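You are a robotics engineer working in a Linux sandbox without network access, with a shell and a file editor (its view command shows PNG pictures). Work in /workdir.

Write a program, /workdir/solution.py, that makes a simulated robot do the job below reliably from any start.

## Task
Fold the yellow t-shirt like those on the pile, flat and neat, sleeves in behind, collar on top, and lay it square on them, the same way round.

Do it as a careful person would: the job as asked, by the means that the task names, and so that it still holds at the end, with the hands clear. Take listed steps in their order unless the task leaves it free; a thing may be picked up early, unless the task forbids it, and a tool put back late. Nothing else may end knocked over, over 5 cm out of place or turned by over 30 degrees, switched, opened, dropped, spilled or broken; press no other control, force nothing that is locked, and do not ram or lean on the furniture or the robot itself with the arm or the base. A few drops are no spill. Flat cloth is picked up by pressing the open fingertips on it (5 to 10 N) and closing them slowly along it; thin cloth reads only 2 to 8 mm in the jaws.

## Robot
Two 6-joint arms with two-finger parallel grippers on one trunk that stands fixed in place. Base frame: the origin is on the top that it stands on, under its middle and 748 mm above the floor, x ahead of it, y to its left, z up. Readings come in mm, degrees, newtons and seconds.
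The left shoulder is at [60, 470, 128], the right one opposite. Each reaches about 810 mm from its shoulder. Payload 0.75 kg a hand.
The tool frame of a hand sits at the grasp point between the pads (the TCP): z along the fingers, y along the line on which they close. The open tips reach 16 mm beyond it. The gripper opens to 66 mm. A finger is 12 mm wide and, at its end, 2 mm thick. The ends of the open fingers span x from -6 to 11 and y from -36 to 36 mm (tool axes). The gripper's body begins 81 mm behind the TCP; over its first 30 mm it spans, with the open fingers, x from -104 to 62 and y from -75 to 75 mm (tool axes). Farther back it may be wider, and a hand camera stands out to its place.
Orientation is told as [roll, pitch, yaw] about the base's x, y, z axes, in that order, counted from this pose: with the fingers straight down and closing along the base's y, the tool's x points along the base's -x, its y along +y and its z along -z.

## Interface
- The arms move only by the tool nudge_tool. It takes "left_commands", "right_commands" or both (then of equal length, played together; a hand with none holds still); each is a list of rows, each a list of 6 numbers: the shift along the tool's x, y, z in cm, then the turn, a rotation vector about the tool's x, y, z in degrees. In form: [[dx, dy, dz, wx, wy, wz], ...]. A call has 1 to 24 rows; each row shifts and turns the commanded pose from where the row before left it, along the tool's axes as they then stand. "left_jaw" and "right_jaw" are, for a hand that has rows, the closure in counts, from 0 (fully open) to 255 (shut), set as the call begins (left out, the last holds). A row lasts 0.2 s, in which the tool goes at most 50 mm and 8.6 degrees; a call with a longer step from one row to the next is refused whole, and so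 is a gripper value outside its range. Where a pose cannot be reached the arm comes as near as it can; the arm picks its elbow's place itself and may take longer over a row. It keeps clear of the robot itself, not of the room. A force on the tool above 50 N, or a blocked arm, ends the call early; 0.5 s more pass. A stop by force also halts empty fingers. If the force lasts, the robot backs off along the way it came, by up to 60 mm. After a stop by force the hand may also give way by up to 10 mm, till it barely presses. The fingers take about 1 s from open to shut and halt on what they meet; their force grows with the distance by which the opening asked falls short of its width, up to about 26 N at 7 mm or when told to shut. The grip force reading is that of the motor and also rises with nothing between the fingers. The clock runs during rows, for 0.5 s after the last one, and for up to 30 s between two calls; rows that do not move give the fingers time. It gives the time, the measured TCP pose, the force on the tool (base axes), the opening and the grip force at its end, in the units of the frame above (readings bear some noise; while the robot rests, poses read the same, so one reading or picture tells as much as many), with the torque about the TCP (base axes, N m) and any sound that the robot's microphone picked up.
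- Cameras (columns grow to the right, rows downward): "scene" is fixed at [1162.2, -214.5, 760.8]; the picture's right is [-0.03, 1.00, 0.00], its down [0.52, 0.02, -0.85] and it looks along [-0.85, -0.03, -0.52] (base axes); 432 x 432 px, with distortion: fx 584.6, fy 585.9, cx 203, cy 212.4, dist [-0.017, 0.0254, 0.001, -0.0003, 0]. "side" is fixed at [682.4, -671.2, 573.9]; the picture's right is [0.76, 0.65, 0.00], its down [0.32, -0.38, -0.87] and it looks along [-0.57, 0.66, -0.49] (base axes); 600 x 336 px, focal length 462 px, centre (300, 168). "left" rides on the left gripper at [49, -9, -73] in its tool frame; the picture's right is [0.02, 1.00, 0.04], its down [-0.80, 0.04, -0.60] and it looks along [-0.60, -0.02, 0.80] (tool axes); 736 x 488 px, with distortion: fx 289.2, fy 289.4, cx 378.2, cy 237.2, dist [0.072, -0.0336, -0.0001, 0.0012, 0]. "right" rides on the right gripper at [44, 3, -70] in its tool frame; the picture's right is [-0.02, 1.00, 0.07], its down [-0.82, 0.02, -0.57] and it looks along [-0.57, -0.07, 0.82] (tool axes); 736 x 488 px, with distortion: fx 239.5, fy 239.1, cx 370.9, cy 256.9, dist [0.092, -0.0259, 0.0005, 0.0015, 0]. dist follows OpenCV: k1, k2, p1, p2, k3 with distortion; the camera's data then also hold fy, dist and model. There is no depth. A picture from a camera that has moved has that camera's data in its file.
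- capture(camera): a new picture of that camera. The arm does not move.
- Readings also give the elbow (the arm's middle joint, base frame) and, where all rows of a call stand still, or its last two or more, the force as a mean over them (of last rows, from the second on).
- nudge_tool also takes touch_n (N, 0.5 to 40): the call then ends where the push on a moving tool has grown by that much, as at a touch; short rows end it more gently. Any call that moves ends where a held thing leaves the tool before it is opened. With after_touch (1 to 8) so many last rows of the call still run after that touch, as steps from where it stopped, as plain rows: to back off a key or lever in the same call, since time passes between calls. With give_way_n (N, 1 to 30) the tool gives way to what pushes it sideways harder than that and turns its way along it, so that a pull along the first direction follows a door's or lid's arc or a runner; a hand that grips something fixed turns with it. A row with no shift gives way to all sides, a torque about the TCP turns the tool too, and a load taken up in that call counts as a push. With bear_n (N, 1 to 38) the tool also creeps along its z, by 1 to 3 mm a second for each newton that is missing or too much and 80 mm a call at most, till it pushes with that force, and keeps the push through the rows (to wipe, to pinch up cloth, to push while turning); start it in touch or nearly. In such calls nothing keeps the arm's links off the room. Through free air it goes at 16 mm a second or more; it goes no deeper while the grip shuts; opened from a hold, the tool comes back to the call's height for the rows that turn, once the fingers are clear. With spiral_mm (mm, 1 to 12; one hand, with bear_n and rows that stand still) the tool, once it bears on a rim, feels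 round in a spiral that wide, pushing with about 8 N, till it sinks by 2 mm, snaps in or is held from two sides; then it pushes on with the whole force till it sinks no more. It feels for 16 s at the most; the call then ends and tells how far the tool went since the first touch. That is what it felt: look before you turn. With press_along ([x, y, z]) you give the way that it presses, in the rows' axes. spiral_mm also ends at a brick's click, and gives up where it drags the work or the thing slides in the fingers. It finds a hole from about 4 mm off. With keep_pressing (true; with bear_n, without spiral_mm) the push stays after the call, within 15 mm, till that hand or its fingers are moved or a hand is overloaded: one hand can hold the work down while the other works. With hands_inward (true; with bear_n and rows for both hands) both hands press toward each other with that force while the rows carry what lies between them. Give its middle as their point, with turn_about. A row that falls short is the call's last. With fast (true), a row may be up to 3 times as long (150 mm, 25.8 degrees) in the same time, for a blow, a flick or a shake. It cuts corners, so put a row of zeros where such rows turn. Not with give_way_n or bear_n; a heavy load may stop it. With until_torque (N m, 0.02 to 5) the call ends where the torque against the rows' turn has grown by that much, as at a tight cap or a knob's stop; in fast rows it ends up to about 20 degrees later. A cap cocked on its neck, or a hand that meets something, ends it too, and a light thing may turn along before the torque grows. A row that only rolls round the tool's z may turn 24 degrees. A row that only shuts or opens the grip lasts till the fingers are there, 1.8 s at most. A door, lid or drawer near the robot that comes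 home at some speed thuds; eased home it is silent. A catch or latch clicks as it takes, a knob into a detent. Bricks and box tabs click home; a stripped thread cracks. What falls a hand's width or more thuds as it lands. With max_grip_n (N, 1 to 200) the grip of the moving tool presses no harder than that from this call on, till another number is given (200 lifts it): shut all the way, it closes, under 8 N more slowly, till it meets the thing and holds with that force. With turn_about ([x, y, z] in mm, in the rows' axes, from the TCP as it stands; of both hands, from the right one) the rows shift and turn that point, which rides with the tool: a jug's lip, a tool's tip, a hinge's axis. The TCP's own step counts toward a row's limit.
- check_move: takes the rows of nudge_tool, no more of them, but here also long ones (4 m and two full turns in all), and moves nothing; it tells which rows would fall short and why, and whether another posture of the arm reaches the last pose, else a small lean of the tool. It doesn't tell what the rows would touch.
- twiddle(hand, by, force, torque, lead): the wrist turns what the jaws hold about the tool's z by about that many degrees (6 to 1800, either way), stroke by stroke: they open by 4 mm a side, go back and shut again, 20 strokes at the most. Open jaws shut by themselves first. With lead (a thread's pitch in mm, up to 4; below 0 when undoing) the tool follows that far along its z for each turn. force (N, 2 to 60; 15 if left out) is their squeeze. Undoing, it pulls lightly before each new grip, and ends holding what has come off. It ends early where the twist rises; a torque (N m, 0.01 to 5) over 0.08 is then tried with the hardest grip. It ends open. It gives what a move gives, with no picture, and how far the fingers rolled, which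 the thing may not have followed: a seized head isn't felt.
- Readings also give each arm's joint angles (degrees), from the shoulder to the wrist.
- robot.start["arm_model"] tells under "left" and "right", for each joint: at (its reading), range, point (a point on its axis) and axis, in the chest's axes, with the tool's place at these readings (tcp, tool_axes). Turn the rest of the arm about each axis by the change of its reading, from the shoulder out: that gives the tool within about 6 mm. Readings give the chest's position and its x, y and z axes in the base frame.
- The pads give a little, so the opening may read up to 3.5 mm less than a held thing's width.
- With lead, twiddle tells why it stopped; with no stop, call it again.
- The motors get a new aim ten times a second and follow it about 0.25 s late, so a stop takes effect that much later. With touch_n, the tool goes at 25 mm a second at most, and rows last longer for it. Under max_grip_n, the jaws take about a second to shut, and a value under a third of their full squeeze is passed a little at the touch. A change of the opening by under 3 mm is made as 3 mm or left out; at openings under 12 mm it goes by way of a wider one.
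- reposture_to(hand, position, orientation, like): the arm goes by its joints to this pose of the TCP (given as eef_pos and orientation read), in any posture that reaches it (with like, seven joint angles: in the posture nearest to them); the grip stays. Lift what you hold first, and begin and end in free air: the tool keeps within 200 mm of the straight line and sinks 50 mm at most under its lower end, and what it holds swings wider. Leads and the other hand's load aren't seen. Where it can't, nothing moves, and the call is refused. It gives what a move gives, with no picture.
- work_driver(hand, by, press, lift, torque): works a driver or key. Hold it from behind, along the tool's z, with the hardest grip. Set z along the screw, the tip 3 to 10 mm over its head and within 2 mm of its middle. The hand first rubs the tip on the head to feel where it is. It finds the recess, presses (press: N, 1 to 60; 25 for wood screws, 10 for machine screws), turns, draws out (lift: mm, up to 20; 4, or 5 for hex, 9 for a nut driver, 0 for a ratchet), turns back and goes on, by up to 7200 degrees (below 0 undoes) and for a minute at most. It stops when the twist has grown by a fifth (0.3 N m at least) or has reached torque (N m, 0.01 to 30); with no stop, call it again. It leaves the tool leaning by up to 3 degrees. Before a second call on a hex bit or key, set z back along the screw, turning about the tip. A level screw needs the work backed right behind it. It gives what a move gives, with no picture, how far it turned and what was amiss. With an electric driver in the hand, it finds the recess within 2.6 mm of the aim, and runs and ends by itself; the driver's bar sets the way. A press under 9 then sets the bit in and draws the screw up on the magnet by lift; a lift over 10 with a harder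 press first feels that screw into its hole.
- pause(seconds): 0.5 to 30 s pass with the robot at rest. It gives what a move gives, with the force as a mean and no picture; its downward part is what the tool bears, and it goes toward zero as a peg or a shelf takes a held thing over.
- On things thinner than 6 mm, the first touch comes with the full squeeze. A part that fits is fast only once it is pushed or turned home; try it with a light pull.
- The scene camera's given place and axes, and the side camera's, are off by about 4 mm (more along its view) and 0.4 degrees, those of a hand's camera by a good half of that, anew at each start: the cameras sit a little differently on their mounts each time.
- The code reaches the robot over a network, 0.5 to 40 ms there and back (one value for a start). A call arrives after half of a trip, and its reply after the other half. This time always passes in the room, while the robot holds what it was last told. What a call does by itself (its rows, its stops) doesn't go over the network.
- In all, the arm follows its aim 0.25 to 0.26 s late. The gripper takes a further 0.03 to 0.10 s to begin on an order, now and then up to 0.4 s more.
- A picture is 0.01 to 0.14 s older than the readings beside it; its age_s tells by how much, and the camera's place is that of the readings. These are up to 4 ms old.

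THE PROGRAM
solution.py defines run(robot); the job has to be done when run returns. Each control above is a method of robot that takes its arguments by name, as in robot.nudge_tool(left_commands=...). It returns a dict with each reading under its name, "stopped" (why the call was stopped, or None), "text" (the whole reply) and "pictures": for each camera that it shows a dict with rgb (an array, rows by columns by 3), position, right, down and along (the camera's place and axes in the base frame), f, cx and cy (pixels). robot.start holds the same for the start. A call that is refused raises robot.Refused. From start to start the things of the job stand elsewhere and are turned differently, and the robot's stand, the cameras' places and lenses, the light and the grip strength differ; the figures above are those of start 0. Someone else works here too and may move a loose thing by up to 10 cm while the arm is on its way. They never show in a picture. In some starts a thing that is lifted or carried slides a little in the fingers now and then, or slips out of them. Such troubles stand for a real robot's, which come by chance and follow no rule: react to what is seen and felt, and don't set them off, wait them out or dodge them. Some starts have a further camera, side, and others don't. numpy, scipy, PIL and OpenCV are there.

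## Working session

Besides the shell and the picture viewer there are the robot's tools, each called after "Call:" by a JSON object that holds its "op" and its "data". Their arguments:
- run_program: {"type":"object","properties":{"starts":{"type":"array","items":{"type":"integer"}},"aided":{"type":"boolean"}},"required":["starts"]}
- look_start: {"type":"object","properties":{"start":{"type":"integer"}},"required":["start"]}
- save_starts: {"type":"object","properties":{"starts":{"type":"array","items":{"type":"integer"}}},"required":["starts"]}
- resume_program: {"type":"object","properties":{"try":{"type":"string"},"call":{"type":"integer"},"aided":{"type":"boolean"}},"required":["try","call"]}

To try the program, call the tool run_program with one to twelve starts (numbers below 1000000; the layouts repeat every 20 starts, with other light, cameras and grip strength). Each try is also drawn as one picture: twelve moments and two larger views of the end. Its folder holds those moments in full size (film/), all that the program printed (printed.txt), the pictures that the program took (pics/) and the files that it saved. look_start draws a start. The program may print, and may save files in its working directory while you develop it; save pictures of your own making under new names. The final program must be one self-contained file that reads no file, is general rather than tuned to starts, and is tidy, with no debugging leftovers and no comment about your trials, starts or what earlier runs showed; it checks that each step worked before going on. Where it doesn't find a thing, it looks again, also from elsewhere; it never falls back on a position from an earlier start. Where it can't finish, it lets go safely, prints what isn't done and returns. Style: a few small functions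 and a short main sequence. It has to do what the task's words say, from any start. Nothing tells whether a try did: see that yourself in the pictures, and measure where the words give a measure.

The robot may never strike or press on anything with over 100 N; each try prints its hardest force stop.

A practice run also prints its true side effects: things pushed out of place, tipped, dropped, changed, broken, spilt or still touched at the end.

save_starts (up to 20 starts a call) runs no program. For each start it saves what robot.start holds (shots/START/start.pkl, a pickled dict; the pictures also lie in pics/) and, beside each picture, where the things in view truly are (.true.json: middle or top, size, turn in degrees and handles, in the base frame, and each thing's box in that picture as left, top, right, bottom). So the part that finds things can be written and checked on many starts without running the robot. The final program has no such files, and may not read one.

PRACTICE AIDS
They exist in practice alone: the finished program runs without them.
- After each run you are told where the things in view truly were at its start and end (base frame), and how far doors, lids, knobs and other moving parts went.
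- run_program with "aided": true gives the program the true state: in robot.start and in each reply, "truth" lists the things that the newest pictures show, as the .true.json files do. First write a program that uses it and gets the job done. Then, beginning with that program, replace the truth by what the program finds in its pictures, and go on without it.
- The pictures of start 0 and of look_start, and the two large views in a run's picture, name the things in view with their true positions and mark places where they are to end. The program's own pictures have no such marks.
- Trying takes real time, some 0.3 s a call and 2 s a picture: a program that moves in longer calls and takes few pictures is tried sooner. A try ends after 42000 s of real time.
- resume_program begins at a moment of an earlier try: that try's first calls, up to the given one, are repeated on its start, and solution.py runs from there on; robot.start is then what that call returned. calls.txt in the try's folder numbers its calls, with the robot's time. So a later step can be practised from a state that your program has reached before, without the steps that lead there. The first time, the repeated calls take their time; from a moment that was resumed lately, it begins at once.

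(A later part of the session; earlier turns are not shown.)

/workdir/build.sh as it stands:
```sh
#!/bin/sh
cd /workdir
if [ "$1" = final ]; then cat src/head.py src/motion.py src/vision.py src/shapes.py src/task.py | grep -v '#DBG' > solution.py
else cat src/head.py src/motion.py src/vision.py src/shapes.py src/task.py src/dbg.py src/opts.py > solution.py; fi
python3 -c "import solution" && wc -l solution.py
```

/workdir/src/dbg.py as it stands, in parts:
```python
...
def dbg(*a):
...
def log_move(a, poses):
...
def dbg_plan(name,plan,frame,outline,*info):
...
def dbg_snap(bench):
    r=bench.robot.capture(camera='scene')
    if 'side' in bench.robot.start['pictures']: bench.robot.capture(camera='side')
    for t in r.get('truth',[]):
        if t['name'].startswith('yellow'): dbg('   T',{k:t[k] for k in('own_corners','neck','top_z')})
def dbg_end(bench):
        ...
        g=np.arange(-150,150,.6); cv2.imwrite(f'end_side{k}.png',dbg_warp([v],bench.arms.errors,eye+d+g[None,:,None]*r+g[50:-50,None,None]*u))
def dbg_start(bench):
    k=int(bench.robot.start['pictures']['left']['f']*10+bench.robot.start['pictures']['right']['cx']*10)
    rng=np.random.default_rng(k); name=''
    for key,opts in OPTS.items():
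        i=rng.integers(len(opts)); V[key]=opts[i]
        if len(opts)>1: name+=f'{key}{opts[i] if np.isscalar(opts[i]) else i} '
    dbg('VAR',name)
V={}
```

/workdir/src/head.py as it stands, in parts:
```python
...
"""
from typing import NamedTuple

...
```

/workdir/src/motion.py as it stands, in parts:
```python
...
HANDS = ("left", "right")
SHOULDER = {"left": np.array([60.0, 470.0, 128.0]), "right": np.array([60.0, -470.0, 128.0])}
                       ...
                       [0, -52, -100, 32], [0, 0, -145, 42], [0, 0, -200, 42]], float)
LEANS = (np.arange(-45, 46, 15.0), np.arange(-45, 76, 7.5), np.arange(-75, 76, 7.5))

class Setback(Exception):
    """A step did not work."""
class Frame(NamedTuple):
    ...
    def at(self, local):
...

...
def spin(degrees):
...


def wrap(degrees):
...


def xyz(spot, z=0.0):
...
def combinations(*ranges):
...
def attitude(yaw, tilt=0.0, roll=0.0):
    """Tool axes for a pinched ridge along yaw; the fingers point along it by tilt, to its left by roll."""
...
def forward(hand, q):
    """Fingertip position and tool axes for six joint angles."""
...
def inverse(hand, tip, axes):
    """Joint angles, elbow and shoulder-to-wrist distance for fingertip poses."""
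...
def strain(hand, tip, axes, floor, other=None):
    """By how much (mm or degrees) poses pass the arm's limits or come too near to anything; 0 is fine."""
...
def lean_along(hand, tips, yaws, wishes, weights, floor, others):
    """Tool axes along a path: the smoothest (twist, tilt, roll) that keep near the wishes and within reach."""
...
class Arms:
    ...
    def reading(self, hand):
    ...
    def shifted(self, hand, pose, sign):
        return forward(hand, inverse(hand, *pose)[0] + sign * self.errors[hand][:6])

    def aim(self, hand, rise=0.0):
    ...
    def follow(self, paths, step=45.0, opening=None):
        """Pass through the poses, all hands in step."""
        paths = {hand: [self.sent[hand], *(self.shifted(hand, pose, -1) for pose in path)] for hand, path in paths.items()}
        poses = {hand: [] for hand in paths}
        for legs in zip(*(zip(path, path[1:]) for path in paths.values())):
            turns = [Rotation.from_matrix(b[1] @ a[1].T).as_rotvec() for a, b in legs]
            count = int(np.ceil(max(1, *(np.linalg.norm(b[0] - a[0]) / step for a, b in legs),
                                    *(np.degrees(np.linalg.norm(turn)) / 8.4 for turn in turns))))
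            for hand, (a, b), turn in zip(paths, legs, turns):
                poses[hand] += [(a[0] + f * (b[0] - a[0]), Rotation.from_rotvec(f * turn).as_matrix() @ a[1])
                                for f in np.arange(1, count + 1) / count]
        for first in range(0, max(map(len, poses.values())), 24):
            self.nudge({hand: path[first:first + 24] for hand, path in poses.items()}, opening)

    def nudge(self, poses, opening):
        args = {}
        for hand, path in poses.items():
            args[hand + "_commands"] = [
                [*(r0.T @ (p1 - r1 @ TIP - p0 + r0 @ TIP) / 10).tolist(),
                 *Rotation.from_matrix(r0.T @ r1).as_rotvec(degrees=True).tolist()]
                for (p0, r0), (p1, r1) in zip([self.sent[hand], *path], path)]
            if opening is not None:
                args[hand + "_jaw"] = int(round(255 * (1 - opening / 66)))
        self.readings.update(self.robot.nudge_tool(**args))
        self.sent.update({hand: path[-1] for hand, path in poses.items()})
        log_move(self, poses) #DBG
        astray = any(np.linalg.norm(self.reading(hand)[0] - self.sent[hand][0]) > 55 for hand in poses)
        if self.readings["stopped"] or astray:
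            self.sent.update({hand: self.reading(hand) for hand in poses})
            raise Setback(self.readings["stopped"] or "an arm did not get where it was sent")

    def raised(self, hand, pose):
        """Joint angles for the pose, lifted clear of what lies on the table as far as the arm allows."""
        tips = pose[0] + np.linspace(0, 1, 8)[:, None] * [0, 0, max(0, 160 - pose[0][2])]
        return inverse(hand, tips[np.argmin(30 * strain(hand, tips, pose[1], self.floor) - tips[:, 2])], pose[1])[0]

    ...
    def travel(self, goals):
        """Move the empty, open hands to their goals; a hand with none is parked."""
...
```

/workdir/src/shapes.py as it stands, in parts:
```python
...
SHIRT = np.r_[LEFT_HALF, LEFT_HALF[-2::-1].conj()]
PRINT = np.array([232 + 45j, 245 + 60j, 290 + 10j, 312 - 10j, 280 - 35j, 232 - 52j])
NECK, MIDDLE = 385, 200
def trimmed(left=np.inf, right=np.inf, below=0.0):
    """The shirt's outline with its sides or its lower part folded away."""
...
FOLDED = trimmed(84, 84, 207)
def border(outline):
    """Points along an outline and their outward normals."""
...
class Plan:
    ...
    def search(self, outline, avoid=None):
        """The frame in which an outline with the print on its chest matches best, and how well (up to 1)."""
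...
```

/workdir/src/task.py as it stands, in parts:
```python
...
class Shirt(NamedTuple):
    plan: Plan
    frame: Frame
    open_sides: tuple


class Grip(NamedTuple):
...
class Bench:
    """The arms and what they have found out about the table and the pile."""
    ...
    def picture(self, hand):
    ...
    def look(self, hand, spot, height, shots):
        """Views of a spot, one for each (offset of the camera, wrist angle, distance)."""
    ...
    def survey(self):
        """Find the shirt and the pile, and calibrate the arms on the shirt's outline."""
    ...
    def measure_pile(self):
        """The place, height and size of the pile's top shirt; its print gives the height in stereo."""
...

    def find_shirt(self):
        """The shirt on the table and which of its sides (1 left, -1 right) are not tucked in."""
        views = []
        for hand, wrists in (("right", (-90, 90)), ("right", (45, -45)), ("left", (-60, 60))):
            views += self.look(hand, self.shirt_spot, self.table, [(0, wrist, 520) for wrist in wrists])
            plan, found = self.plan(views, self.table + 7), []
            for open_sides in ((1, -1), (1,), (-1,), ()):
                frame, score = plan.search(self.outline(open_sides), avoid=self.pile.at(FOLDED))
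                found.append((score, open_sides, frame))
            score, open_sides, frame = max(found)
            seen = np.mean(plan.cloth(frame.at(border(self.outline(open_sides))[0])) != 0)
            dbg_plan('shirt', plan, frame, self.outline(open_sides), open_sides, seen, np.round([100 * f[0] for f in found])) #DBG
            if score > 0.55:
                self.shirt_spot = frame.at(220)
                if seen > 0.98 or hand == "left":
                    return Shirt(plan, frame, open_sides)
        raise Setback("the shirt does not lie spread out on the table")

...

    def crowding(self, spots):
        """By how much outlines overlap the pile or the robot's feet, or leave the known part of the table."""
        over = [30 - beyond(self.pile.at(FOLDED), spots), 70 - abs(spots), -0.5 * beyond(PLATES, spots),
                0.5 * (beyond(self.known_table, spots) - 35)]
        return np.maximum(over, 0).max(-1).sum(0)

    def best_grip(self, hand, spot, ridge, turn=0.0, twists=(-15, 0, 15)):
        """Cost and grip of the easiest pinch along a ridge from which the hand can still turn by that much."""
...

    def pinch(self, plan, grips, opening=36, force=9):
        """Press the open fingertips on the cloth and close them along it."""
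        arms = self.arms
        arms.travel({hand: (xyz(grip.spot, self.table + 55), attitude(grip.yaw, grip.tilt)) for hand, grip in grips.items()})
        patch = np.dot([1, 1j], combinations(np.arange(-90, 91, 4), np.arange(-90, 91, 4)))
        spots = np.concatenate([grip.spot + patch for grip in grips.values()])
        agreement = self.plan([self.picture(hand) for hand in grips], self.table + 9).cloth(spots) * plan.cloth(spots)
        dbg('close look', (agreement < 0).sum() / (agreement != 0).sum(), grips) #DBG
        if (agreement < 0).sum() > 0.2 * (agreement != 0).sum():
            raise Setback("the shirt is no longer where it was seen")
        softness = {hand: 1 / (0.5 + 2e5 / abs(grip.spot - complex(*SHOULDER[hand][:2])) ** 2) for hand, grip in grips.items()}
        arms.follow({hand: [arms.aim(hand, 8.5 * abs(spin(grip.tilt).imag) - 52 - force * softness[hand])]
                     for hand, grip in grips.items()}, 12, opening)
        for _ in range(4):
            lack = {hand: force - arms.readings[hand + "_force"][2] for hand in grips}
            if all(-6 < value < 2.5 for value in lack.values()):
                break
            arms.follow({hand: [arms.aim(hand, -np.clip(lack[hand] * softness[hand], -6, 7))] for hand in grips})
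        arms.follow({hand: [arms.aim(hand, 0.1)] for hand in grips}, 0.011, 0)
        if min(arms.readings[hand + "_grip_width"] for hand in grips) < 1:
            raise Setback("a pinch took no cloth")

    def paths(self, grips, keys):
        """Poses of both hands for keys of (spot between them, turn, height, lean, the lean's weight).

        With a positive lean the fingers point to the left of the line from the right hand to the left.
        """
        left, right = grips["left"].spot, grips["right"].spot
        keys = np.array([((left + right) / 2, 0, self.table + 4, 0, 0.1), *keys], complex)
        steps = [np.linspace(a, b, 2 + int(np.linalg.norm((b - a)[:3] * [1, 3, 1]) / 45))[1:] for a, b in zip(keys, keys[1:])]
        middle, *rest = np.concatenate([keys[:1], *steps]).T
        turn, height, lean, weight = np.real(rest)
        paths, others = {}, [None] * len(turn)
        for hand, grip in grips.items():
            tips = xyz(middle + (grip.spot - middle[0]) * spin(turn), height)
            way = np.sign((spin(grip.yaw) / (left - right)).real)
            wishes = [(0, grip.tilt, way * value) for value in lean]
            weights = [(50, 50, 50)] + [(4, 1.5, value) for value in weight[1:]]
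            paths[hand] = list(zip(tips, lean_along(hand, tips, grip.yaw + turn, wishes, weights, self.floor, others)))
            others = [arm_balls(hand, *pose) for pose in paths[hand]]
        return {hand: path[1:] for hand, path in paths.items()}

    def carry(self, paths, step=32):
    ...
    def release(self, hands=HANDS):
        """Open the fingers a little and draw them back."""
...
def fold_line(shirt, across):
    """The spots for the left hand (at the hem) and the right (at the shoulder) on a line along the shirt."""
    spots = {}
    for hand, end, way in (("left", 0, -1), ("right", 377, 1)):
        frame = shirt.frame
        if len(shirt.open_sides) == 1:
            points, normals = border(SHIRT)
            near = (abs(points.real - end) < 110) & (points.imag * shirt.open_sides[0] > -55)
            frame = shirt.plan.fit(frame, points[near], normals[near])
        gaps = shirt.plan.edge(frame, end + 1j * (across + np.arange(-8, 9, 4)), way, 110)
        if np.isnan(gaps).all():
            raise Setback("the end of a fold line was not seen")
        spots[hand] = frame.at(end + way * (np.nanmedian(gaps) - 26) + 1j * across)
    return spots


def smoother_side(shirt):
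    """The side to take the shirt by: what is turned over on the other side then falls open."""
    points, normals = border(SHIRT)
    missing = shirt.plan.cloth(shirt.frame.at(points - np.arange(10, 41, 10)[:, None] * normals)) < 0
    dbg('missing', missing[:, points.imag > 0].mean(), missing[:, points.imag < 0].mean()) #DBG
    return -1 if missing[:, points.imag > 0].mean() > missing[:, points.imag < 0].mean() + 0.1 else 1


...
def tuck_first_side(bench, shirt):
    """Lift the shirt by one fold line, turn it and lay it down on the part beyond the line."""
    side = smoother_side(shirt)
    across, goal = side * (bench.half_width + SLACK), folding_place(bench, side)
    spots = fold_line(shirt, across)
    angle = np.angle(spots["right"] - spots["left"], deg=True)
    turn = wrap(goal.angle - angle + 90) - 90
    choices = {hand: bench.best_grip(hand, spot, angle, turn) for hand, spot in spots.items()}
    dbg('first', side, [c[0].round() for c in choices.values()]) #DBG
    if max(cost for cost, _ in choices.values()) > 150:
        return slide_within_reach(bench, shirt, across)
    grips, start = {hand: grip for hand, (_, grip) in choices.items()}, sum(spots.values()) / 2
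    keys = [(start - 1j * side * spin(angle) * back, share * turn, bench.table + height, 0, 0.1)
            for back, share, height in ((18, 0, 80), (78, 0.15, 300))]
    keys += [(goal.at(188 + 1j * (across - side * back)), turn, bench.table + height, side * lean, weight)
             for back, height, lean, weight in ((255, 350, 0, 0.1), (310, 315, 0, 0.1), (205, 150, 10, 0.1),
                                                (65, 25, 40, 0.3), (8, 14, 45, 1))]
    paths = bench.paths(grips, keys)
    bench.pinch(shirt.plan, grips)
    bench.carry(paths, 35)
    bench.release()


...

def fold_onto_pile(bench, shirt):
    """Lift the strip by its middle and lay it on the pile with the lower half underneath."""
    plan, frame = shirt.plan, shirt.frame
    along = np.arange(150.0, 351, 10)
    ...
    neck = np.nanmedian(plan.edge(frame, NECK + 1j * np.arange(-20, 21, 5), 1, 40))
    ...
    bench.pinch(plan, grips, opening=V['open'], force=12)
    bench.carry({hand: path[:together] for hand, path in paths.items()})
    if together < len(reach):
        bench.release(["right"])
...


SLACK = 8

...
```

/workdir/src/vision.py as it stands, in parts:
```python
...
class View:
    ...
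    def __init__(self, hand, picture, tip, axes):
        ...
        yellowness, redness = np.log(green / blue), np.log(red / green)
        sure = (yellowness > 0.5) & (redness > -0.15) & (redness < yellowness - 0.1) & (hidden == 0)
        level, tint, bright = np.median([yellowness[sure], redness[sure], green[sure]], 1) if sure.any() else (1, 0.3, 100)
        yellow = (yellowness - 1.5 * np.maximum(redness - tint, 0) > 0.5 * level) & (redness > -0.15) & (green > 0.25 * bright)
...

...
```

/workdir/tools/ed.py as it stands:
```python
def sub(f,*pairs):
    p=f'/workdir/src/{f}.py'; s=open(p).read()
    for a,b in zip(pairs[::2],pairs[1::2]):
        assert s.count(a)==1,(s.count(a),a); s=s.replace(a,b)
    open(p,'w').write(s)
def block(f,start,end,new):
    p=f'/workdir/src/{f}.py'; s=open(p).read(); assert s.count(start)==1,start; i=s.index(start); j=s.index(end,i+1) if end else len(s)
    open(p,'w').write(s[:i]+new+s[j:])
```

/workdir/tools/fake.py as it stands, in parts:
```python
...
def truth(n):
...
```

View /workdir/view/a.png

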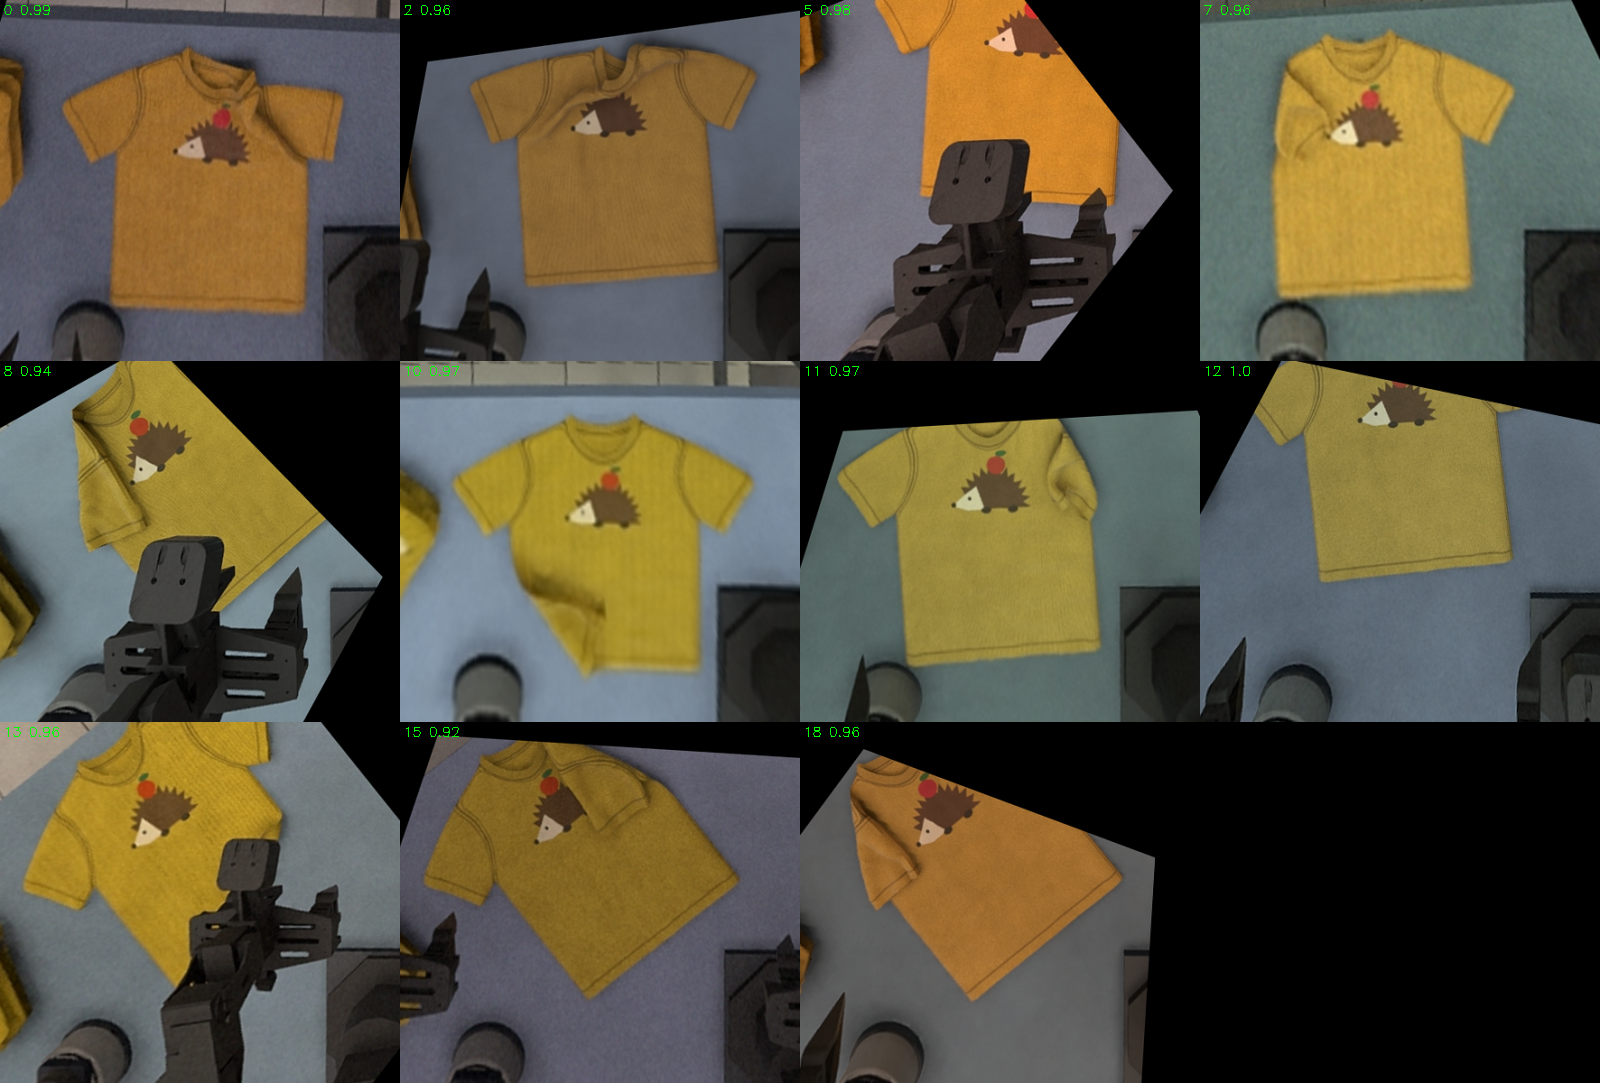

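```bash
cd /workdir && cat tools/fake.py | cut -c1-200 && cat > /tmp/e.py <<'E'
exec(open('/workdir/tools/ed.py').read())
sub('head','from typing import','import re\nfrom typing import')
sub('vision','''        sure = (yellowness > 0.5) & (redness > -0.15) & (redness < yellowness - 0.1) & (hidden == 0)
''','''        sure = (redness > -0.15) & (redness < yellowness - 0.05) & (green > 45) & (hidden == 0)
        sure &= yellowness > np.clip(0.7 * np.percentile(yellowness * sure, 99), 0.25, 0.5)
''')
sub('motion','''LEANS = (''','''JOINT_RANGE = np.array([[-172, -100, 16, -172, -100, -172], [172, 69, 175, 172, 124, 172]])
LEANS = (''',
'''        return forward(hand, inverse(hand, *pose)[0] + sign * self.errors[hand][:6])
''','''        """The true pose for one that the motors read (sign 1), or the reverse (-1), kept within the joints' range."""
        return forward(hand, np.clip(inverse(hand, *pose)[0] + sign * self.errors[hand][:6], *JOINT_RANGE))
''',
'''        for first in range(0, max(map(len, poses.values())), 24):
            self.nudge({hand: path[first:first + 24] for hand, path in poses.items()}, opening)

    def nudge(self, poses, opening):
''','''        done = 0
        while done < max(map(len, poses.values())):
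            done += self.nudge({hand: path[done:done + 24] for hand, path in poses.items()}, opening)

    def nudge(self, poses, opening):
        """Send one call and return how many of its rows ran."""
''')
block('motion','        self.sent.update({hand: path[-1]','    def raised','''        shortfalls = re.findall(r"(left|right) hand out of reach.*?row (\\d+).*?short by ([\\d.]+) mm", self.readings["text"])
        rows = min([*map(len, poses.values()), *(int(row) for _, row, _ in shortfalls)])
        self.sent.update({hand: path[rows - 1] for hand, path in poses.items()})
        log_move(self, poses) #DBG
        if self.readings["stopped"] or any(self.lag(hand) > 40 for hand in poses):
            self.sent.update({hand: self.reading(hand) for hand in poses})
            raise Setback(self.readings["stopped"] or "an arm did not get where it was sent")
        self.sent.update({hand: self.reading(hand) for hand, _, short in shortfalls if float(short) > 5})
        return rows

    def lag(self, hand):
        return np.linalg.norm(self.reading(hand)[0] - self.sent[hand][0])

''')
sub('task','''    open_sides: tuple
''','''    tucks: int
''')
block('task','    def find_shirt','    def crowding','''    def find_shirt(self, most_tucks):
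        """The shirt on the table and how many of its sides are tucked in."""
        views = []
        for hand, wrists in (("right", (-90, 90)), ("right", (45, -45)), ("left", (-60, 60))):
            views += self.look(hand, self.shirt_spot, self.table, [(0, wrist, 520) for wrist in wrists])
            plan = self.plan(views, self.table + 7)
            found = [(*plan.search(self.outline(tucks), avoid=self.pile.at(FOLDED)), tucks) for tucks in range(most_tucks + 1)]
            frame, score, tucks = max(found, key=lambda match: match[1])
            seen = np.mean(plan.cloth(frame.at(border(self.outline(tucks))[0])) != 0)
            dbg_plan('shirt', plan, frame, self.outline(tucks), tucks, seen, np.round([100 * f[1] for f in found])) #DBG
            if score > 0.5:
                self.shirt_spot = frame.at(220)
                if seen > 0.98 or hand == "left":
                    return Shirt(plan, frame, tucks)
        raise Setback("the shirt does not lie spread out on the table")

    def outline(self, tucks):
        return trimmed(*(self.half_width if tucks > side else np.inf for side in (0, 1)))

''')
block('task','    def pinch','    def paths','''    def approach(self, plan, grips):
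        """Bring the hands over their spots and make sure that the shirt still lies as in the plan."""
        self.arms.travel({hand: (xyz(grip.spot, self.table + 55), attitude(grip.yaw, grip.tilt)) for hand, grip in grips.items()})
        self.arms.sent.update({hand: self.arms.reading(hand) for hand in grips if self.arms.lag(hand) > 18})
        patch = np.dot([1, 1j], combinations(np.arange(-90, 91, 4), np.arange(-90, 91, 4)))
        spots = np.concatenate([grip.spot + patch for grip in grips.values()])
        agreement = self.plan([self.picture(hand) for hand in grips], self.table + 9).cloth(spots) * plan.cloth(spots)
        dbg('close look', (agreement < 0).sum() / (agreement != 0).sum(), grips) #DBG
        if (agreement < 0).sum() > 0.2 * (agreement != 0).sum():
            raise Setback("the shirt is no longer where it was seen")

    def press(self, grips, opening, forces):
        """Lower the fingertips till they press on the cloth with these forces."""
        arms, forces = self.arms, dict(zip(HANDS, forces))
        softness = {hand: 1 / (0.5 + 2e5 / abs(grip.spot - complex(*SHOULDER[hand][:2])) ** 2) for hand, grip in grips.items()}
        arms.follow({hand: [(xyz(grip.spot, self.table + 3 + 8.5 * abs(spin(grip.tilt).imag) - forces[hand] * softness[hand]),
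                             attitude(grip.yaw, grip.tilt))] for hand, grip in grips.items()}, 10, opening)
        for _ in range(4):
            lack = {hand: forces[hand] - arms.readings[hand + "_force"][2] for hand in grips if forces[hand]}
            if all(-6 < value < 2.5 for value in lack.values()):
                break
            arms.follow({hand: [arms.aim(hand, -np.clip(lack[hand] * softness[hand], -6, 7))] for hand in lack})

    def pinch(self, plan, grips, opening=36, force=9):
        """Press the open fingertips on the cloth and close them along it."""
        self.approach(plan, grips)
        self.press(grips, opening, (force, force))
        self.arms.follow({hand: [self.arms.aim(hand, 0.1)] for hand in grips}, 0.011, 0)
        if min(self.arms.readings[hand + "_grip_width"] for hand in grips) < 1:
            raise Setback("a pinch took no cloth")

''')
sub('task','def paths(self, grips, keys):','def paths(self, grips, keys, spread=1.0, curl=0.0):',
'''            tips = xyz(middle + (grip.spot - middle[0]) * spin(turn), height)
''','''            tips = xyz(middle + (grip.spot - middle[0]) * spin(turn) * (1 + (spread - 1) * begun), height)
''','''        paths, others = {}, [None] * len(turn)
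''','''        paths, others, begun = {}, [None] * len(turn), np.minimum(np.arange(len(turn)) / 3, 1)
''','[(0, grip.tilt, way * value) for value in lean]','[(0, grip.tilt + curl * share, way * value) for value, share in zip(lean, begun)]',
'[(4, 1.5, value) for value in weight[1:]]','[(4, 1.5 + curl / 5, value) for value in weight[1:]]')
sub('task','''        if len(shirt.open_sides) == 1:
            points, normals = border(SHIRT)
            near = (abs(points.real - end) < 110) & (points.imag * shirt.open_sides[0] > -55)
''','''        if shirt.tucks:
            points, normals = border(SHIRT)
            near = (abs(points.real - end) < 110) & (points.imag < 55)
''')
block('task','def smoother_side','def fold_onto_pile','''def turned_over(shirt):
    """A part of the left side that lies turned over: a frame on its crease that points to where it belongs, and its depth."""
    cells = np.arange(0, 400, 4)[:, None] + 1j * np.arange(0, 240, 4)
    whole, mark = (cv2.fillPoly(np.zeros(cells.shape), [np.int32(xyz(corners)[:, 1::-1] / 4)], 1) for corners in (SHIRT, PRINT))
    whole, cloth = ndimage.binary_erosion(whole, iterations=2), shirt.plan.cloth(shirt.frame.at(cells)) >= 0
    parts, count = ndimage.label(whole & ~cloth & ~ndimage.binary_dilation(mark, iterations=3))
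    part = max((parts == label for label in range(1, count + 2)), key=np.sum)
    crease, missing = cells[ndimage.binary_dilation(part) & whole & cloth], cells[part]
    dbg('missing', len(missing), len(crease)) #DBG
    if len(missing) < 130 or len(crease) < 10:
        return None
    way = 1j * np.sqrt(((crease - crease.mean()) ** 2).sum())
    way *= np.sign(((missing.mean() - crease.mean()) / way).real) / abs(way)
    local = (missing - crease.mean()) / way
    foot = crease.mean() + 1j * way * np.average(local.imag, weights=local.real ** 2)
    dbg('flap', foot, np.angle(way, deg=True), local.real.max()) #DBG
    if local.real.max() < 55:
        return None
    return Frame(shirt.frame.at(foot), shirt.frame.angle + np.angle(way, deg=True)), local.real.max() + 10


def stroke_open(bench, shirt, crease, depth):
    """Hold the shirt down with one hand and brush the turned-over part outward with the other."""
    grips = {"left": Grip(crease.at(-depth - 5), crease.angle + 180, V['sweep_tilt']),
             "right": Grip(crease.at(-depth - 100), crease.angle, 45)}
    bench.approach(shirt.plan, grips)
    bench.press(grips, 16, (0, 8))
    tips = xyz(crease.at(np.linspace(-depth - 5, 0.6 * depth, 6)), bench.table + V['sweep_z'] + np.array([0, 0, 0, 0, 3, 12]))
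    axes = lean_along("left", tips, np.full(6, grips["left"].yaw), [(0, grips["left"].tilt, 0)] * 6, [(4, 4, 4)] * 6, bench.floor, [None] * 6)
    for pose in zip(tips, axes):
        bench.arms.follow({"left": [pose]}, 14)
    dbg_snap(bench) #DBG
    bench.release()


def folding_place(bench):
    """Where to lay the shirt with its first side tucked in, so that the arms can do all the folds."""
    x, y, angle = combinations(np.arange(195, 376, 18), np.arange(-240, -59, 18), np.arange(-135, -82, 7.5))
    frames = Frame(x + 1j * y - MIDDLE * spin(angle), angle)
    cost = 10 * bench.crowding(frames.at(border(bench.outline(1))[0][::3, None]).T)
    for hand, along, way in (("left", 26, -1), ("right", 351, 1)):
        cost += bench.best_grip(hand, frames.at(along - 90j), angle)[0]
        for edge in (1, -1):
            tips = xyz(frames.at(along + 80j * edge), bench.table + 15)
            cost += 0.7 * np.min([strain(hand, tips, attitude(angle + flip, 0, roll * edge), bench.floor)
                                  for flip, roll in ((0, -40), (180, 40))], 0)
        cost += 20 * strain(hand, xyz(frames.at(MIDDLE + 55j * way), bench.table + np.array([[5], [60]])),
                            attitude(angle - 90 * way, 42), bench.floor).max(0)
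    dbg('place', frames.at(MIDDLE)[cost.argmin()], frames.angle[cost.argmin()], cost.min()) #DBG
    return Frame(frames.origin[cost.argmin()], angle[cost.argmin()])


def tuck_left_side(bench, shirt):
    """Lift the shirt by its left fold line, turn it and lay it down on the part beyond the line."""
    across, goal = bench.half_width + V['s1'], folding_place(bench)
    spots = fold_line(shirt, across)
    line, start = spots["right"] - spots["left"], sum(spots.values()) / 2
    angle = np.angle(line, deg=True)
    turn = wrap(goal.angle - angle + 90) - 90
    grips = {hand: bench.best_grip(hand, spot, angle, turn)[1] for hand, spot in spots.items()}
    keys = [(start - 1j * spin(angle) * back, share * turn, bench.table + height, 0, 0.1)
            for back, share, height in ((18, 0, 80), (78, 0.15, 300))]
    keys += [(goal.at(188 + 1j * (across - back)), turn, bench.table + height, lean, weight)
             for back, height, lean, weight in ((255, 350, 0, 0.1), (310, 315, 0, 0.1), (205, 150, 10, 0.1),
                                                (65, 25, 40, 0.3), (8, 14, 45, 1))]
    paths = bench.paths(grips, keys, spread=max(1, 315 / abs(line)))
    bench.pinch(shirt.plan, grips)
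    bench.carry(paths, 35)
    bench.release()


def tuck_right_side(bench, shirt):
    """Raise the right side by its fold line till the sleeve hangs free, and lay it back on the sleeve."""
    spots = fold_line(shirt, -bench.half_width - V['s2'])
    angle = np.angle(spots["right"] - spots["left"], deg=True)
    grips = {hand: bench.best_grip(hand, spot, angle)[1] for hand, spot in spots.items()}
    keys = [(sum(spots.values()) / 2 + 1j * spin(angle) * back, 0, bench.table + height, -lean, weight)
            for back, height, lean, weight in ((18, 50, 0, 0.1), (140, 170, 0, 0.1), (95, 115, 10, 0.1),
                                               (30, 35, 40, 0.3), (5, 16, 45, 2))]
    paths = bench.paths(grips, keys)
    bench.pinch(shirt.plan, grips)
    bench.carry(paths, 30)
    bench.release()


''')
sub('task','''    paths = bench.paths(grips, keys)
    reach =''','''    paths = bench.paths(grips, keys, 1 + V['pull'] / half, V['curl'])
    reach =''','''    bench.carry({hand: path[:together] for hand, path in paths.items()})
''','''    bench.carry({hand: path[:8] for hand, path in paths.items()}) #DBG
    paths, reach, together = {hand: path[8:] for hand, path in paths.items()}, reach[8:], together - 8 #DBG
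    bench.carry({hand: path[:together] for hand, path in paths.items()})
''')
block('task','SLACK = 8',None,'''def fold_shirt(bench):
    """Look at the shirt and do the step that its state calls for, till it lies on the pile."""
    tucks_tried = strokes = 0
    for _ in range(8):
        try:
            shirt = bench.find_shirt(tucks_tried)
            flap = shirt.tucks == 0 and strokes < 3 and turned_over(shirt)
            if flap:
                strokes += 1
                stroke_open(bench, shirt, *flap)
            elif shirt.tucks < 2:
                tucks_tried = shirt.tucks + 1
                (tuck_right_side if shirt.tucks else tuck_left_side)(bench, shirt)
            else:
                bench.measure_pile()
                return fold_onto_pile(bench, shirt)
        except Setback as setback:
            print("Setback:", setback)
            dbg('SETBACK', setback) #DBG
            bench.release()
    raise Setback("the shirt is not folded onto the pile")


def run(robot):
    bench = Bench(robot)
    dbg_start(bench) #DBG
    try:
        bench.survey()
        fold_shirt(bench)
        dbg_end(bench) #DBG
        bench.arms.travel({})
    except (Setback, robot.Refused) as setback:
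        print("Not done:", setback)
''')
block('dbg','def dbg_start','V={}','''def dbg_start(bench):
    V.update(BASE); T=[t for t in bench.robot.start.get('truth',[]) if t['name'].startswith('yellow')]
    n=int(np.argmin([np.linalg.norm(np.array(T[0]['own_corners'])[:,:2].ravel()-c) for c in LAYOUTS])) if T else -1
    V.update(OPTS.get(n,{})); dbg('VAR',' '.join(f'{k}{v}' for k,v in OPTS.get(n,{}).items() if np.isscalar(v)))
''')
exec(open('/workdir/tools/lib.py').read())
open('/workdir/src/dbg.py','a').write('LAYOUTS='+str([[int(x) for c in truth(n)[0]['own_corners'] for x in c[:2]] for n in range(20)])+'\n')
for n in range(20): print(n,truth(n)[1]['centre'],truth(n)[1]['yaw'],end=' | ')
E
python3 /tmp/e.py; cat > src/opts.py <<'E'
BASE=dict(a=10,reach=785,inset=34,open=44,s1=6,s2=-1,pull=0,curl=0,sweep_tilt=15,sweep_z=5,lay=[(190,205,0,.1),(113,100,15,.1),(48,32,45,.3),(18,24,50,2)])
OPTS={1:dict(inset=34,open=60),4:dict(inset=44,open=44),6:dict(inset=44,open=60),9:dict(inset=26,open=60,curl=15),14:dict(inset=34,open=60,curl=15),16:dict(inset=44,open=60,curl=15),17:dict(inset=26,open=60),
 2:dict(inset=34,open=60,pull=4),7:dict(inset=44,open=60),8:dict(inset=34,open=44,curl=15),10:dict(inset=44,open=60,pull=4),18:dict(inset=34,open=44)}
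E
./build.sh
```

```text
"""kinematic dry run with drawn pictures; the cloth follows the hands ideally"""
import sys,os,pickle,json,numpy as np,cv2,time
sys.path.insert(0,'/workdir'); import solution as S
from scipy.spatial.transform import Rotation
D=np.diag([-1.,1,-1])
import glob
def truth(n):
    T={}
    for f in glob.glob(f'/workdir/shots/{n%20}/pics/*.true.json'):
        for t in json.load(open(f))['things']:
            if t['name'] not in T or t['centre'][2]>T[t['name']]['centre'][2]: T[t['name']]=t
    return T['yellow t-shirt'],T['folded yellow t-shirt']
class Fake:
    class Refused(Exception): pass
    def __init__(s,n):
        s.start=pickle.load(open(f'/workdir/shots/{n}/start.pkl','rb')); s.r=dict(s.start); s.r['text']=''
        T,P=truth(n); c=lambda v:complex(*v[:2]); oc=[c(v) for v in T['own_corners']]; N=c(T['neck'])
        a0,b0,a1,b1=(oc[1],N,-151j,385) if n==10 else (oc[0],N,151j,385) if n==13 else (oc[0],oc[1],151j,-151j)
        ang=np.angle((b0-a0)/(b1-a1),deg=True); s.f=S.Frame(a0-S.spin(ang)*a1,ang); s.z=P['centre'][2]-49
        s.p=S.Frame(c(P['centre'])-303*S.spin(P['yaw']+90),P['yaw']+90); s.lim=[140 if n in(7,8,10,18) else 999,999,0]; s.held=None; s.sz=s.z
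        s.mount={}
        for h in S.HANDS:
            p,R=s.pose(h); k=s.start['pictures'][h]; s.mount[h]=R.T@(k['position']-p),R.T@np.array([k['right'],k['down'],k['along']]).T
    def pose(s,h): return np.array(s.r[h+'_eef_pos']),Rotation.from_euler('xyz',s.r[h+'_orientation'],degrees=True).as_matrix()@D
    def tip(s,h): p,R=s.pose(h); return p+R@S.TIP
    def pause(s,seconds): return s.r
    def capture(s,camera):
        if camera not in S.HANDS: return dict(s.r)
        k=dict(s.start['pictures'][camera]); p,R=s.pose(camera); e=p+R@s.mount[camera][0]; A=R@s.mount[camera][1]
        k.update(position=e,right=A[:,0],down=A[:,1],along=A[:,2],dist=np.zeros(5)); im=np.zeros((488,736,3),np.uint8); im[:]=(90,100,120)
        for f,o,z in ((s.p,S.FOLDED,s.z+57),(s.f,S.trimmed(*s.lim),s.sz)):
            for o,col in ((o,(190,140,40)),(np.r_[S.PRINT,S.PRINT[:1]],(110,70,55))):
                o=np.concatenate([np.linspace(a,b,20) for a,b in zip(o,o[1:])]); q=(S.xyz(f.at(o),z)-e)@A; q=q[q[:,2]>5]
                if len(q)>2: cv2.fillPoly(im,[np.int32(16*(q[:,:2]/q[:,2:]*[k['f'],k['fy']]+[k['cx'],k['cy']]))],col,shift=4)
        k['rgb']=im; return dict(s.r,pictures={camera:k})
    def nudge_tool(s,**k):
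        t=[complex(*s.tip(h)[:2]) for h in S.HANDS]
        if k.get('left_jaw')==255 and not s.held: s.held=[s.f.local(x) for x in t]; s.high=0
        elif s.held and k.get('right_jaw',255)<255:
            a,b=s.held; ang=np.angle((t[1]-t[0])/(b-a),deg=True); s.f=S.Frame(t[0]-S.spin(ang)*a,ang); s.held=None
            if s.high>100:
                s.lim=[999 if v==140 else v for v in s.lim]
                if abs(a-b)<200: s.lim[2]=a.real+10; s.sz=s.z+80
                else: s.lim[int(a.imag<0)]=abs(a.imag)-8
        for h in S.HANDS:
            p,R=s.pose(h)
            for r in k.get(h+'_commands',[]):
                assert np.linalg.norm(r[:3])<=5 and np.linalg.norm(r[3:])<=8.6,r
                p=p+R@r[:3]*10; R=R@Rotation.from_rotvec(r[3:],degrees=True).as_matrix(); n=len(k[h+'_commands']); s.high=max(getattr(s,'high',0),p[2])
            s.r[h+'_eef_pos']=p; s.r[h+'_orientation']=Rotation.from_matrix(R@D).as_euler('xyz',degrees=True)
            s.r[h+'_force']=[0,0,10. if s.tip(h)[2]<s.z+4 else 0]
            if h+'_jaw' in k: s.r[h+'_grip_width']=max(3.5,round(66*(1-k[h+'_jaw']/255)))
        s.r['clock']=round(s.r['clock']+.5+.2*n,1); return s.r
if __name__=='__main__':
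    for n in sys.argv[1:]:
        os.system(f'rm -rf /tmp/fake{n}; mkdir /tmp/fake{n}'); os.chdir(f'/tmp/fake{n}'); t=time.time(); f=Fake(int(n)); S.run(f); print(n,'clock',f.r['clock'],'cpu',round(time.time()-t))
0 [339.0, 184.0, 42.0] 88.0 | 1 [168.0, 196.0, 42.0] 132.0 | 2 [211.0, 198.0, 41.0] 96.0 | 3 [408.0, 197.0, 46.0] 96.0 | 4 [223.0, 193.0, 46.0] 80.0 | 5 [498.0, 200.0, 45.0] 91.0 | 6 [245.0, 168.0, 48.0] 73.0 | 7 [195.0, 275.0, 44.0] 117.0 | 8 [154.0, 187.0, 43.0] 118.0 | 9 [347.0, 152.0, 43.0] 84.0 | 10 [263.0, 188.0, 42.0] 58.0 | 11 [298.0, 231.0, 49.0] 82.0 | 12 [376.0, 230.0, 41.0] 102.0 | 13 [100.0, 198.0, 42.0] 108.0 | 14 [355.0, 187.0, 48.0] 90.0 | 15 [140.0, 198.0, 41.0] 131.0 | 16 [182.0, 197.0, 46.0] 120.0 | 17 [212.0, 150.0, 46.0] 119.0 | 18 [162.0, 217.0, 41.0] 132.0 | 19 [427.0, 272.0, 50.0] 81.0 | 854 solution.py
```

```bash
cd /workdir && python3 - <<'E'
p='/workdir/tools/fake.py'; s=open(p).read()
s=s.replace("s.lim=[140 if n in(7,8,10,18) else 999,999,0];","s.lim=[999,999,0]; s.cut={7:(280+145j,90),8:(250+115j,68),18:(250+118j,68),10:(80+70j,135)}.get(n);")
s=s.replace("(s.f,S.trimmed(*s.lim),s.sz)","(s.f,s.shape(),s.sz)")
s=s.replace("    def pause(","""    def shape(s):
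        o=S.trimmed(*s.lim)
        if s.cut:
            o=np.concatenate([np.linspace(a,b,8) for a,b in zip(o,o[1:])]); F=S.Frame(*s.cut); l=F.local(o); o=o[l.real<=0]; o=np.r_[o,o[:1]]
        return o
    def pause(""")
s=s.replace("        if k.get('left_jaw')==255 and","        if k.get('left_jaw')==193: s.cut=None\n        if k.get('left_jaw')==255 and")
open(p,'w').write(s)
E
python3 tools/fake.py 7 8 10 18; for n in 7 8 10 18; do grep -A9 -m1 "^missing" /tmp/fake$n/log.txt | cut -c1-170; done
```

```text
7 clock 265.2 cpu 10
8 clock 251.2 cpu 8
10 clock 232.9 cpu 9
18 clock 254.7 cpu 10
missing 608 85
flap (279,133) 91.5 90.3
[3] t97.1 l [356 -85  47] e [0 0 0] 0 Fz 0 w 66 | r [ 365 -180   47] e [0 0 0] 0 Fz 0 w 66 | 
close look 0.06 {left:[(356,-85) 275.0 15] right:[(365,-180) 95.0 45]}
[4] t98.8 l [356 -85  -3] e [0 0 0] 0 Fz 10.0 w 16 | r [ 365 -180   -4] e [0 0 0] 0 Fz 10.0 w 16 | 
left leans [[0 15 0] [0 15 0]] strain 0.00
[4] t99.5 l [356 -85  -3] e [0 0 0] 0 Fz 10.0 w 16 | 
[4] t100.6 l [354 -52  -3] e [0 0 0] 0 Fz 10.0 w 16 | 
[4] t101.7 l [351 -19  -3] e [0 0 0] 0 Fz 10.0 w 16 | 
[4] t102.8 l [348  14  -3] e [0 0 0] 0 Fz 10.0 w 16 | 
missing 914 57
flap (263,100) 70.1 127.6
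[13] t95.2 l [350 -94   9] e [0 0 0] 0 Fz 0 w 66 | r [ 413 -238   47] e [0 0 0] 0 Fz 0 w 66 | 
close look 0.09 {left:[(380,-149) 290.7 15] right:[(413,-238) 110.7 45]}
[14] t96.9 l [ 356 -105   -5] e [0 0 0] 0 Fz 10.0 w 16 | r [ 413 -238   -4] e [0 0 0] 0 Fz 10.0 w 16 | 
left leans [[0 22 0] [0 15 0]] strain 0.00
[14] t98.2 l [ 380 -149   -3] e [0 0 0] 0 Fz 10.0 w 16 | 
[14] t99.5 l [ 364 -107   -3] e [0 0 0] 0 Fz 10.0 w 16 | 
[14] t100.8 l [348 -65  -3] e [0 0 0] 0 Fz 10.0 w 16 | 
[14] t102.1 l [332 -23  -3] e [0 0 0] 0 Fz 10.0 w 16 | 
missing 732 35
flap (85,64) 136.6 108.0
[22] t88.1 l [301 -90  96] e [0 0 0] 0 Fz 0 w 66 | r [ 285 -255  194] e [0 0 0] 0 Fz 0 w 66 | 
[22] t90.0 l [ 202 -138    8] e [0 0 0] 0 Fz 0 w 66 | r [ 283 -267   46] e [0 0 0] 0 Fz 0 w 66 | 
close look 0.05 {left:[(213,-203) 317.2 15] right:[(283,-267) 137.2 45]}
[22] t91.5 l [ 204 -151   -5] e [0 0 0] 0 Fz 10.0 w 16 | r [ 283 -267   -3] e [0 0 0] 0 Fz 10.0 w 16 | 
left leans [[0 22 -7] [0 -7 0]] strain 0.00
[22] t92.8 l [ 213 -203   -4] e [0 0 0] 0 Fz 10.0 w 16 | 
[22] t93.9 l [ 185 -176   -4] e [0 0 0] 0 Fz 10.0 w 16 | 
[22] t95.0 l [ 156 -150   -4] e [0 0 0] 0 Fz 10.0 w 16 | 
missing 798 48
flap (264,109) 68.6 118.8
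[32] t94.6 l [347 -94  14] e [0 0 0] 0 Fz 0 w 66 | r [ 390 -211   45] e [0 0 0] 0 Fz 0 w 66 | 
close look 0.06 {left:[(361,-121) 287.8 15] right:[(390,-211) 107.8 45]}
[32] t96.3 l [ 353 -105   -5] e [0 0 0] 0 Fz 10.0 w 16 | r [ 390 -211   -6] e [0 0 0] 0 Fz 10.0 w 16 | 
left leans [[0 15 0] [0 15 0]] strain 0.00
[32] t97.2 l [ 361 -121   -5] e [0 0 0] 0 Fz 10.0 w 16 | 
[32] t98.5 l [348 -81  -5] e [0 0 0] 0 Fz 10.0 w 16 | 
[32] t99.8 l [335 -40  -5] e [0 0 0] 0 Fz 10.0 w 16 | 
[32] t101.1 l [322   0  -5] e [0 0 0] 0 Fz 10.0 w 16 | 
```

```bash
cd /workdir && cat > /tmp/e.py <<'E'
exec(open('/workdir/tools/ed.py').read())
block('task','''    grips = {"left": Grip(crease.at(-depth - 5)''','    dbg_snap(bench) #DBG\n    bench.release()','''    grips = {hand: Grip(spot, np.angle(spot - complex(*SHOULDER[hand][:2]), deg=True), 40)
             for hand, spot in zip(HANDS, crease.at(-depth - np.array([0, 95])))}
    bench.approach(shirt.plan, grips)
    bench.press(grips, 16, (0, 8))
    tips = xyz(crease.at(np.linspace(-depth, 0.6 * depth, 6)), bench.table + V['sweep_z'] + np.array([0, 0, 0, 0, 3, 12]))
    for tip in tips:
        bench.arms.follow({"left": [(tip, bench.arms.aim("left")[1])]}, 14)
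''')
E
python3 /tmp/e.py; sed -i 's/sweep_z=5/sweep_z=9/' src/opts.py; ./build.sh; python3 tools/fake.py 8 10; for n in 8 10; do grep -A9 -m1 "^missing" /tmp/fake$n/log.txt | cut -c1-170 | sed -n '3,6p'; grep -E "SETB|travel|strain [1-9]" /tmp/fake$n/log.txt | cut -c1-170; done
```

```text
853 solution.py
8 clock 251.0 cpu 10
10 clock 231.3 cpu 9
[3] t95.0 l [ 378 -145   47] e [0 0 0] 0 Fz 0 w 66 | r [ 412 -234   47] e [0 0 0] 0 Fz 0 w 66 | 
close look 0.08 {left:[(378,-145) -62.7 40] right:[(412,-234) 33.9 40]}
[3] t96.7 l [ 378 -145    0] e [0 0 0] 0 Fz 0 w 16 | r [ 410 -232   -5] e [0 0 0] 0 Fz 10.0 w 16 | 
[3] t97.4 l [ 378 -145    1] e [0 0 0] 0 Fz 0 w 16 | 
travel [116 8 69 52]
[13] t88.1 l [ 209 -199   84] e [0 0 0] 0 Fz 0 w 66 | r [ 279 -264   84] e [0 0 0] 0 Fz 0 w 66 | 
[13] t88.8 l [ 209 -199   46] e [0 0 0] 0 Fz 0 w 66 | r [ 279 -264   46] e [0 0 0] 0 Fz 0 w 66 | 
close look 0.04 {left:[(209,-199) -77.4 40] right:[(279,-264) 43.3 40]}
[13] t90.5 l [ 209 -199   -1] e [0 0 0] 0 Fz 0 w 16 | r [ 274 -259   -4] e [0 0 0] 0 Fz 10.0 w 16 | 
travel [19 8 59 16]
travel [9 17 19 27]
```

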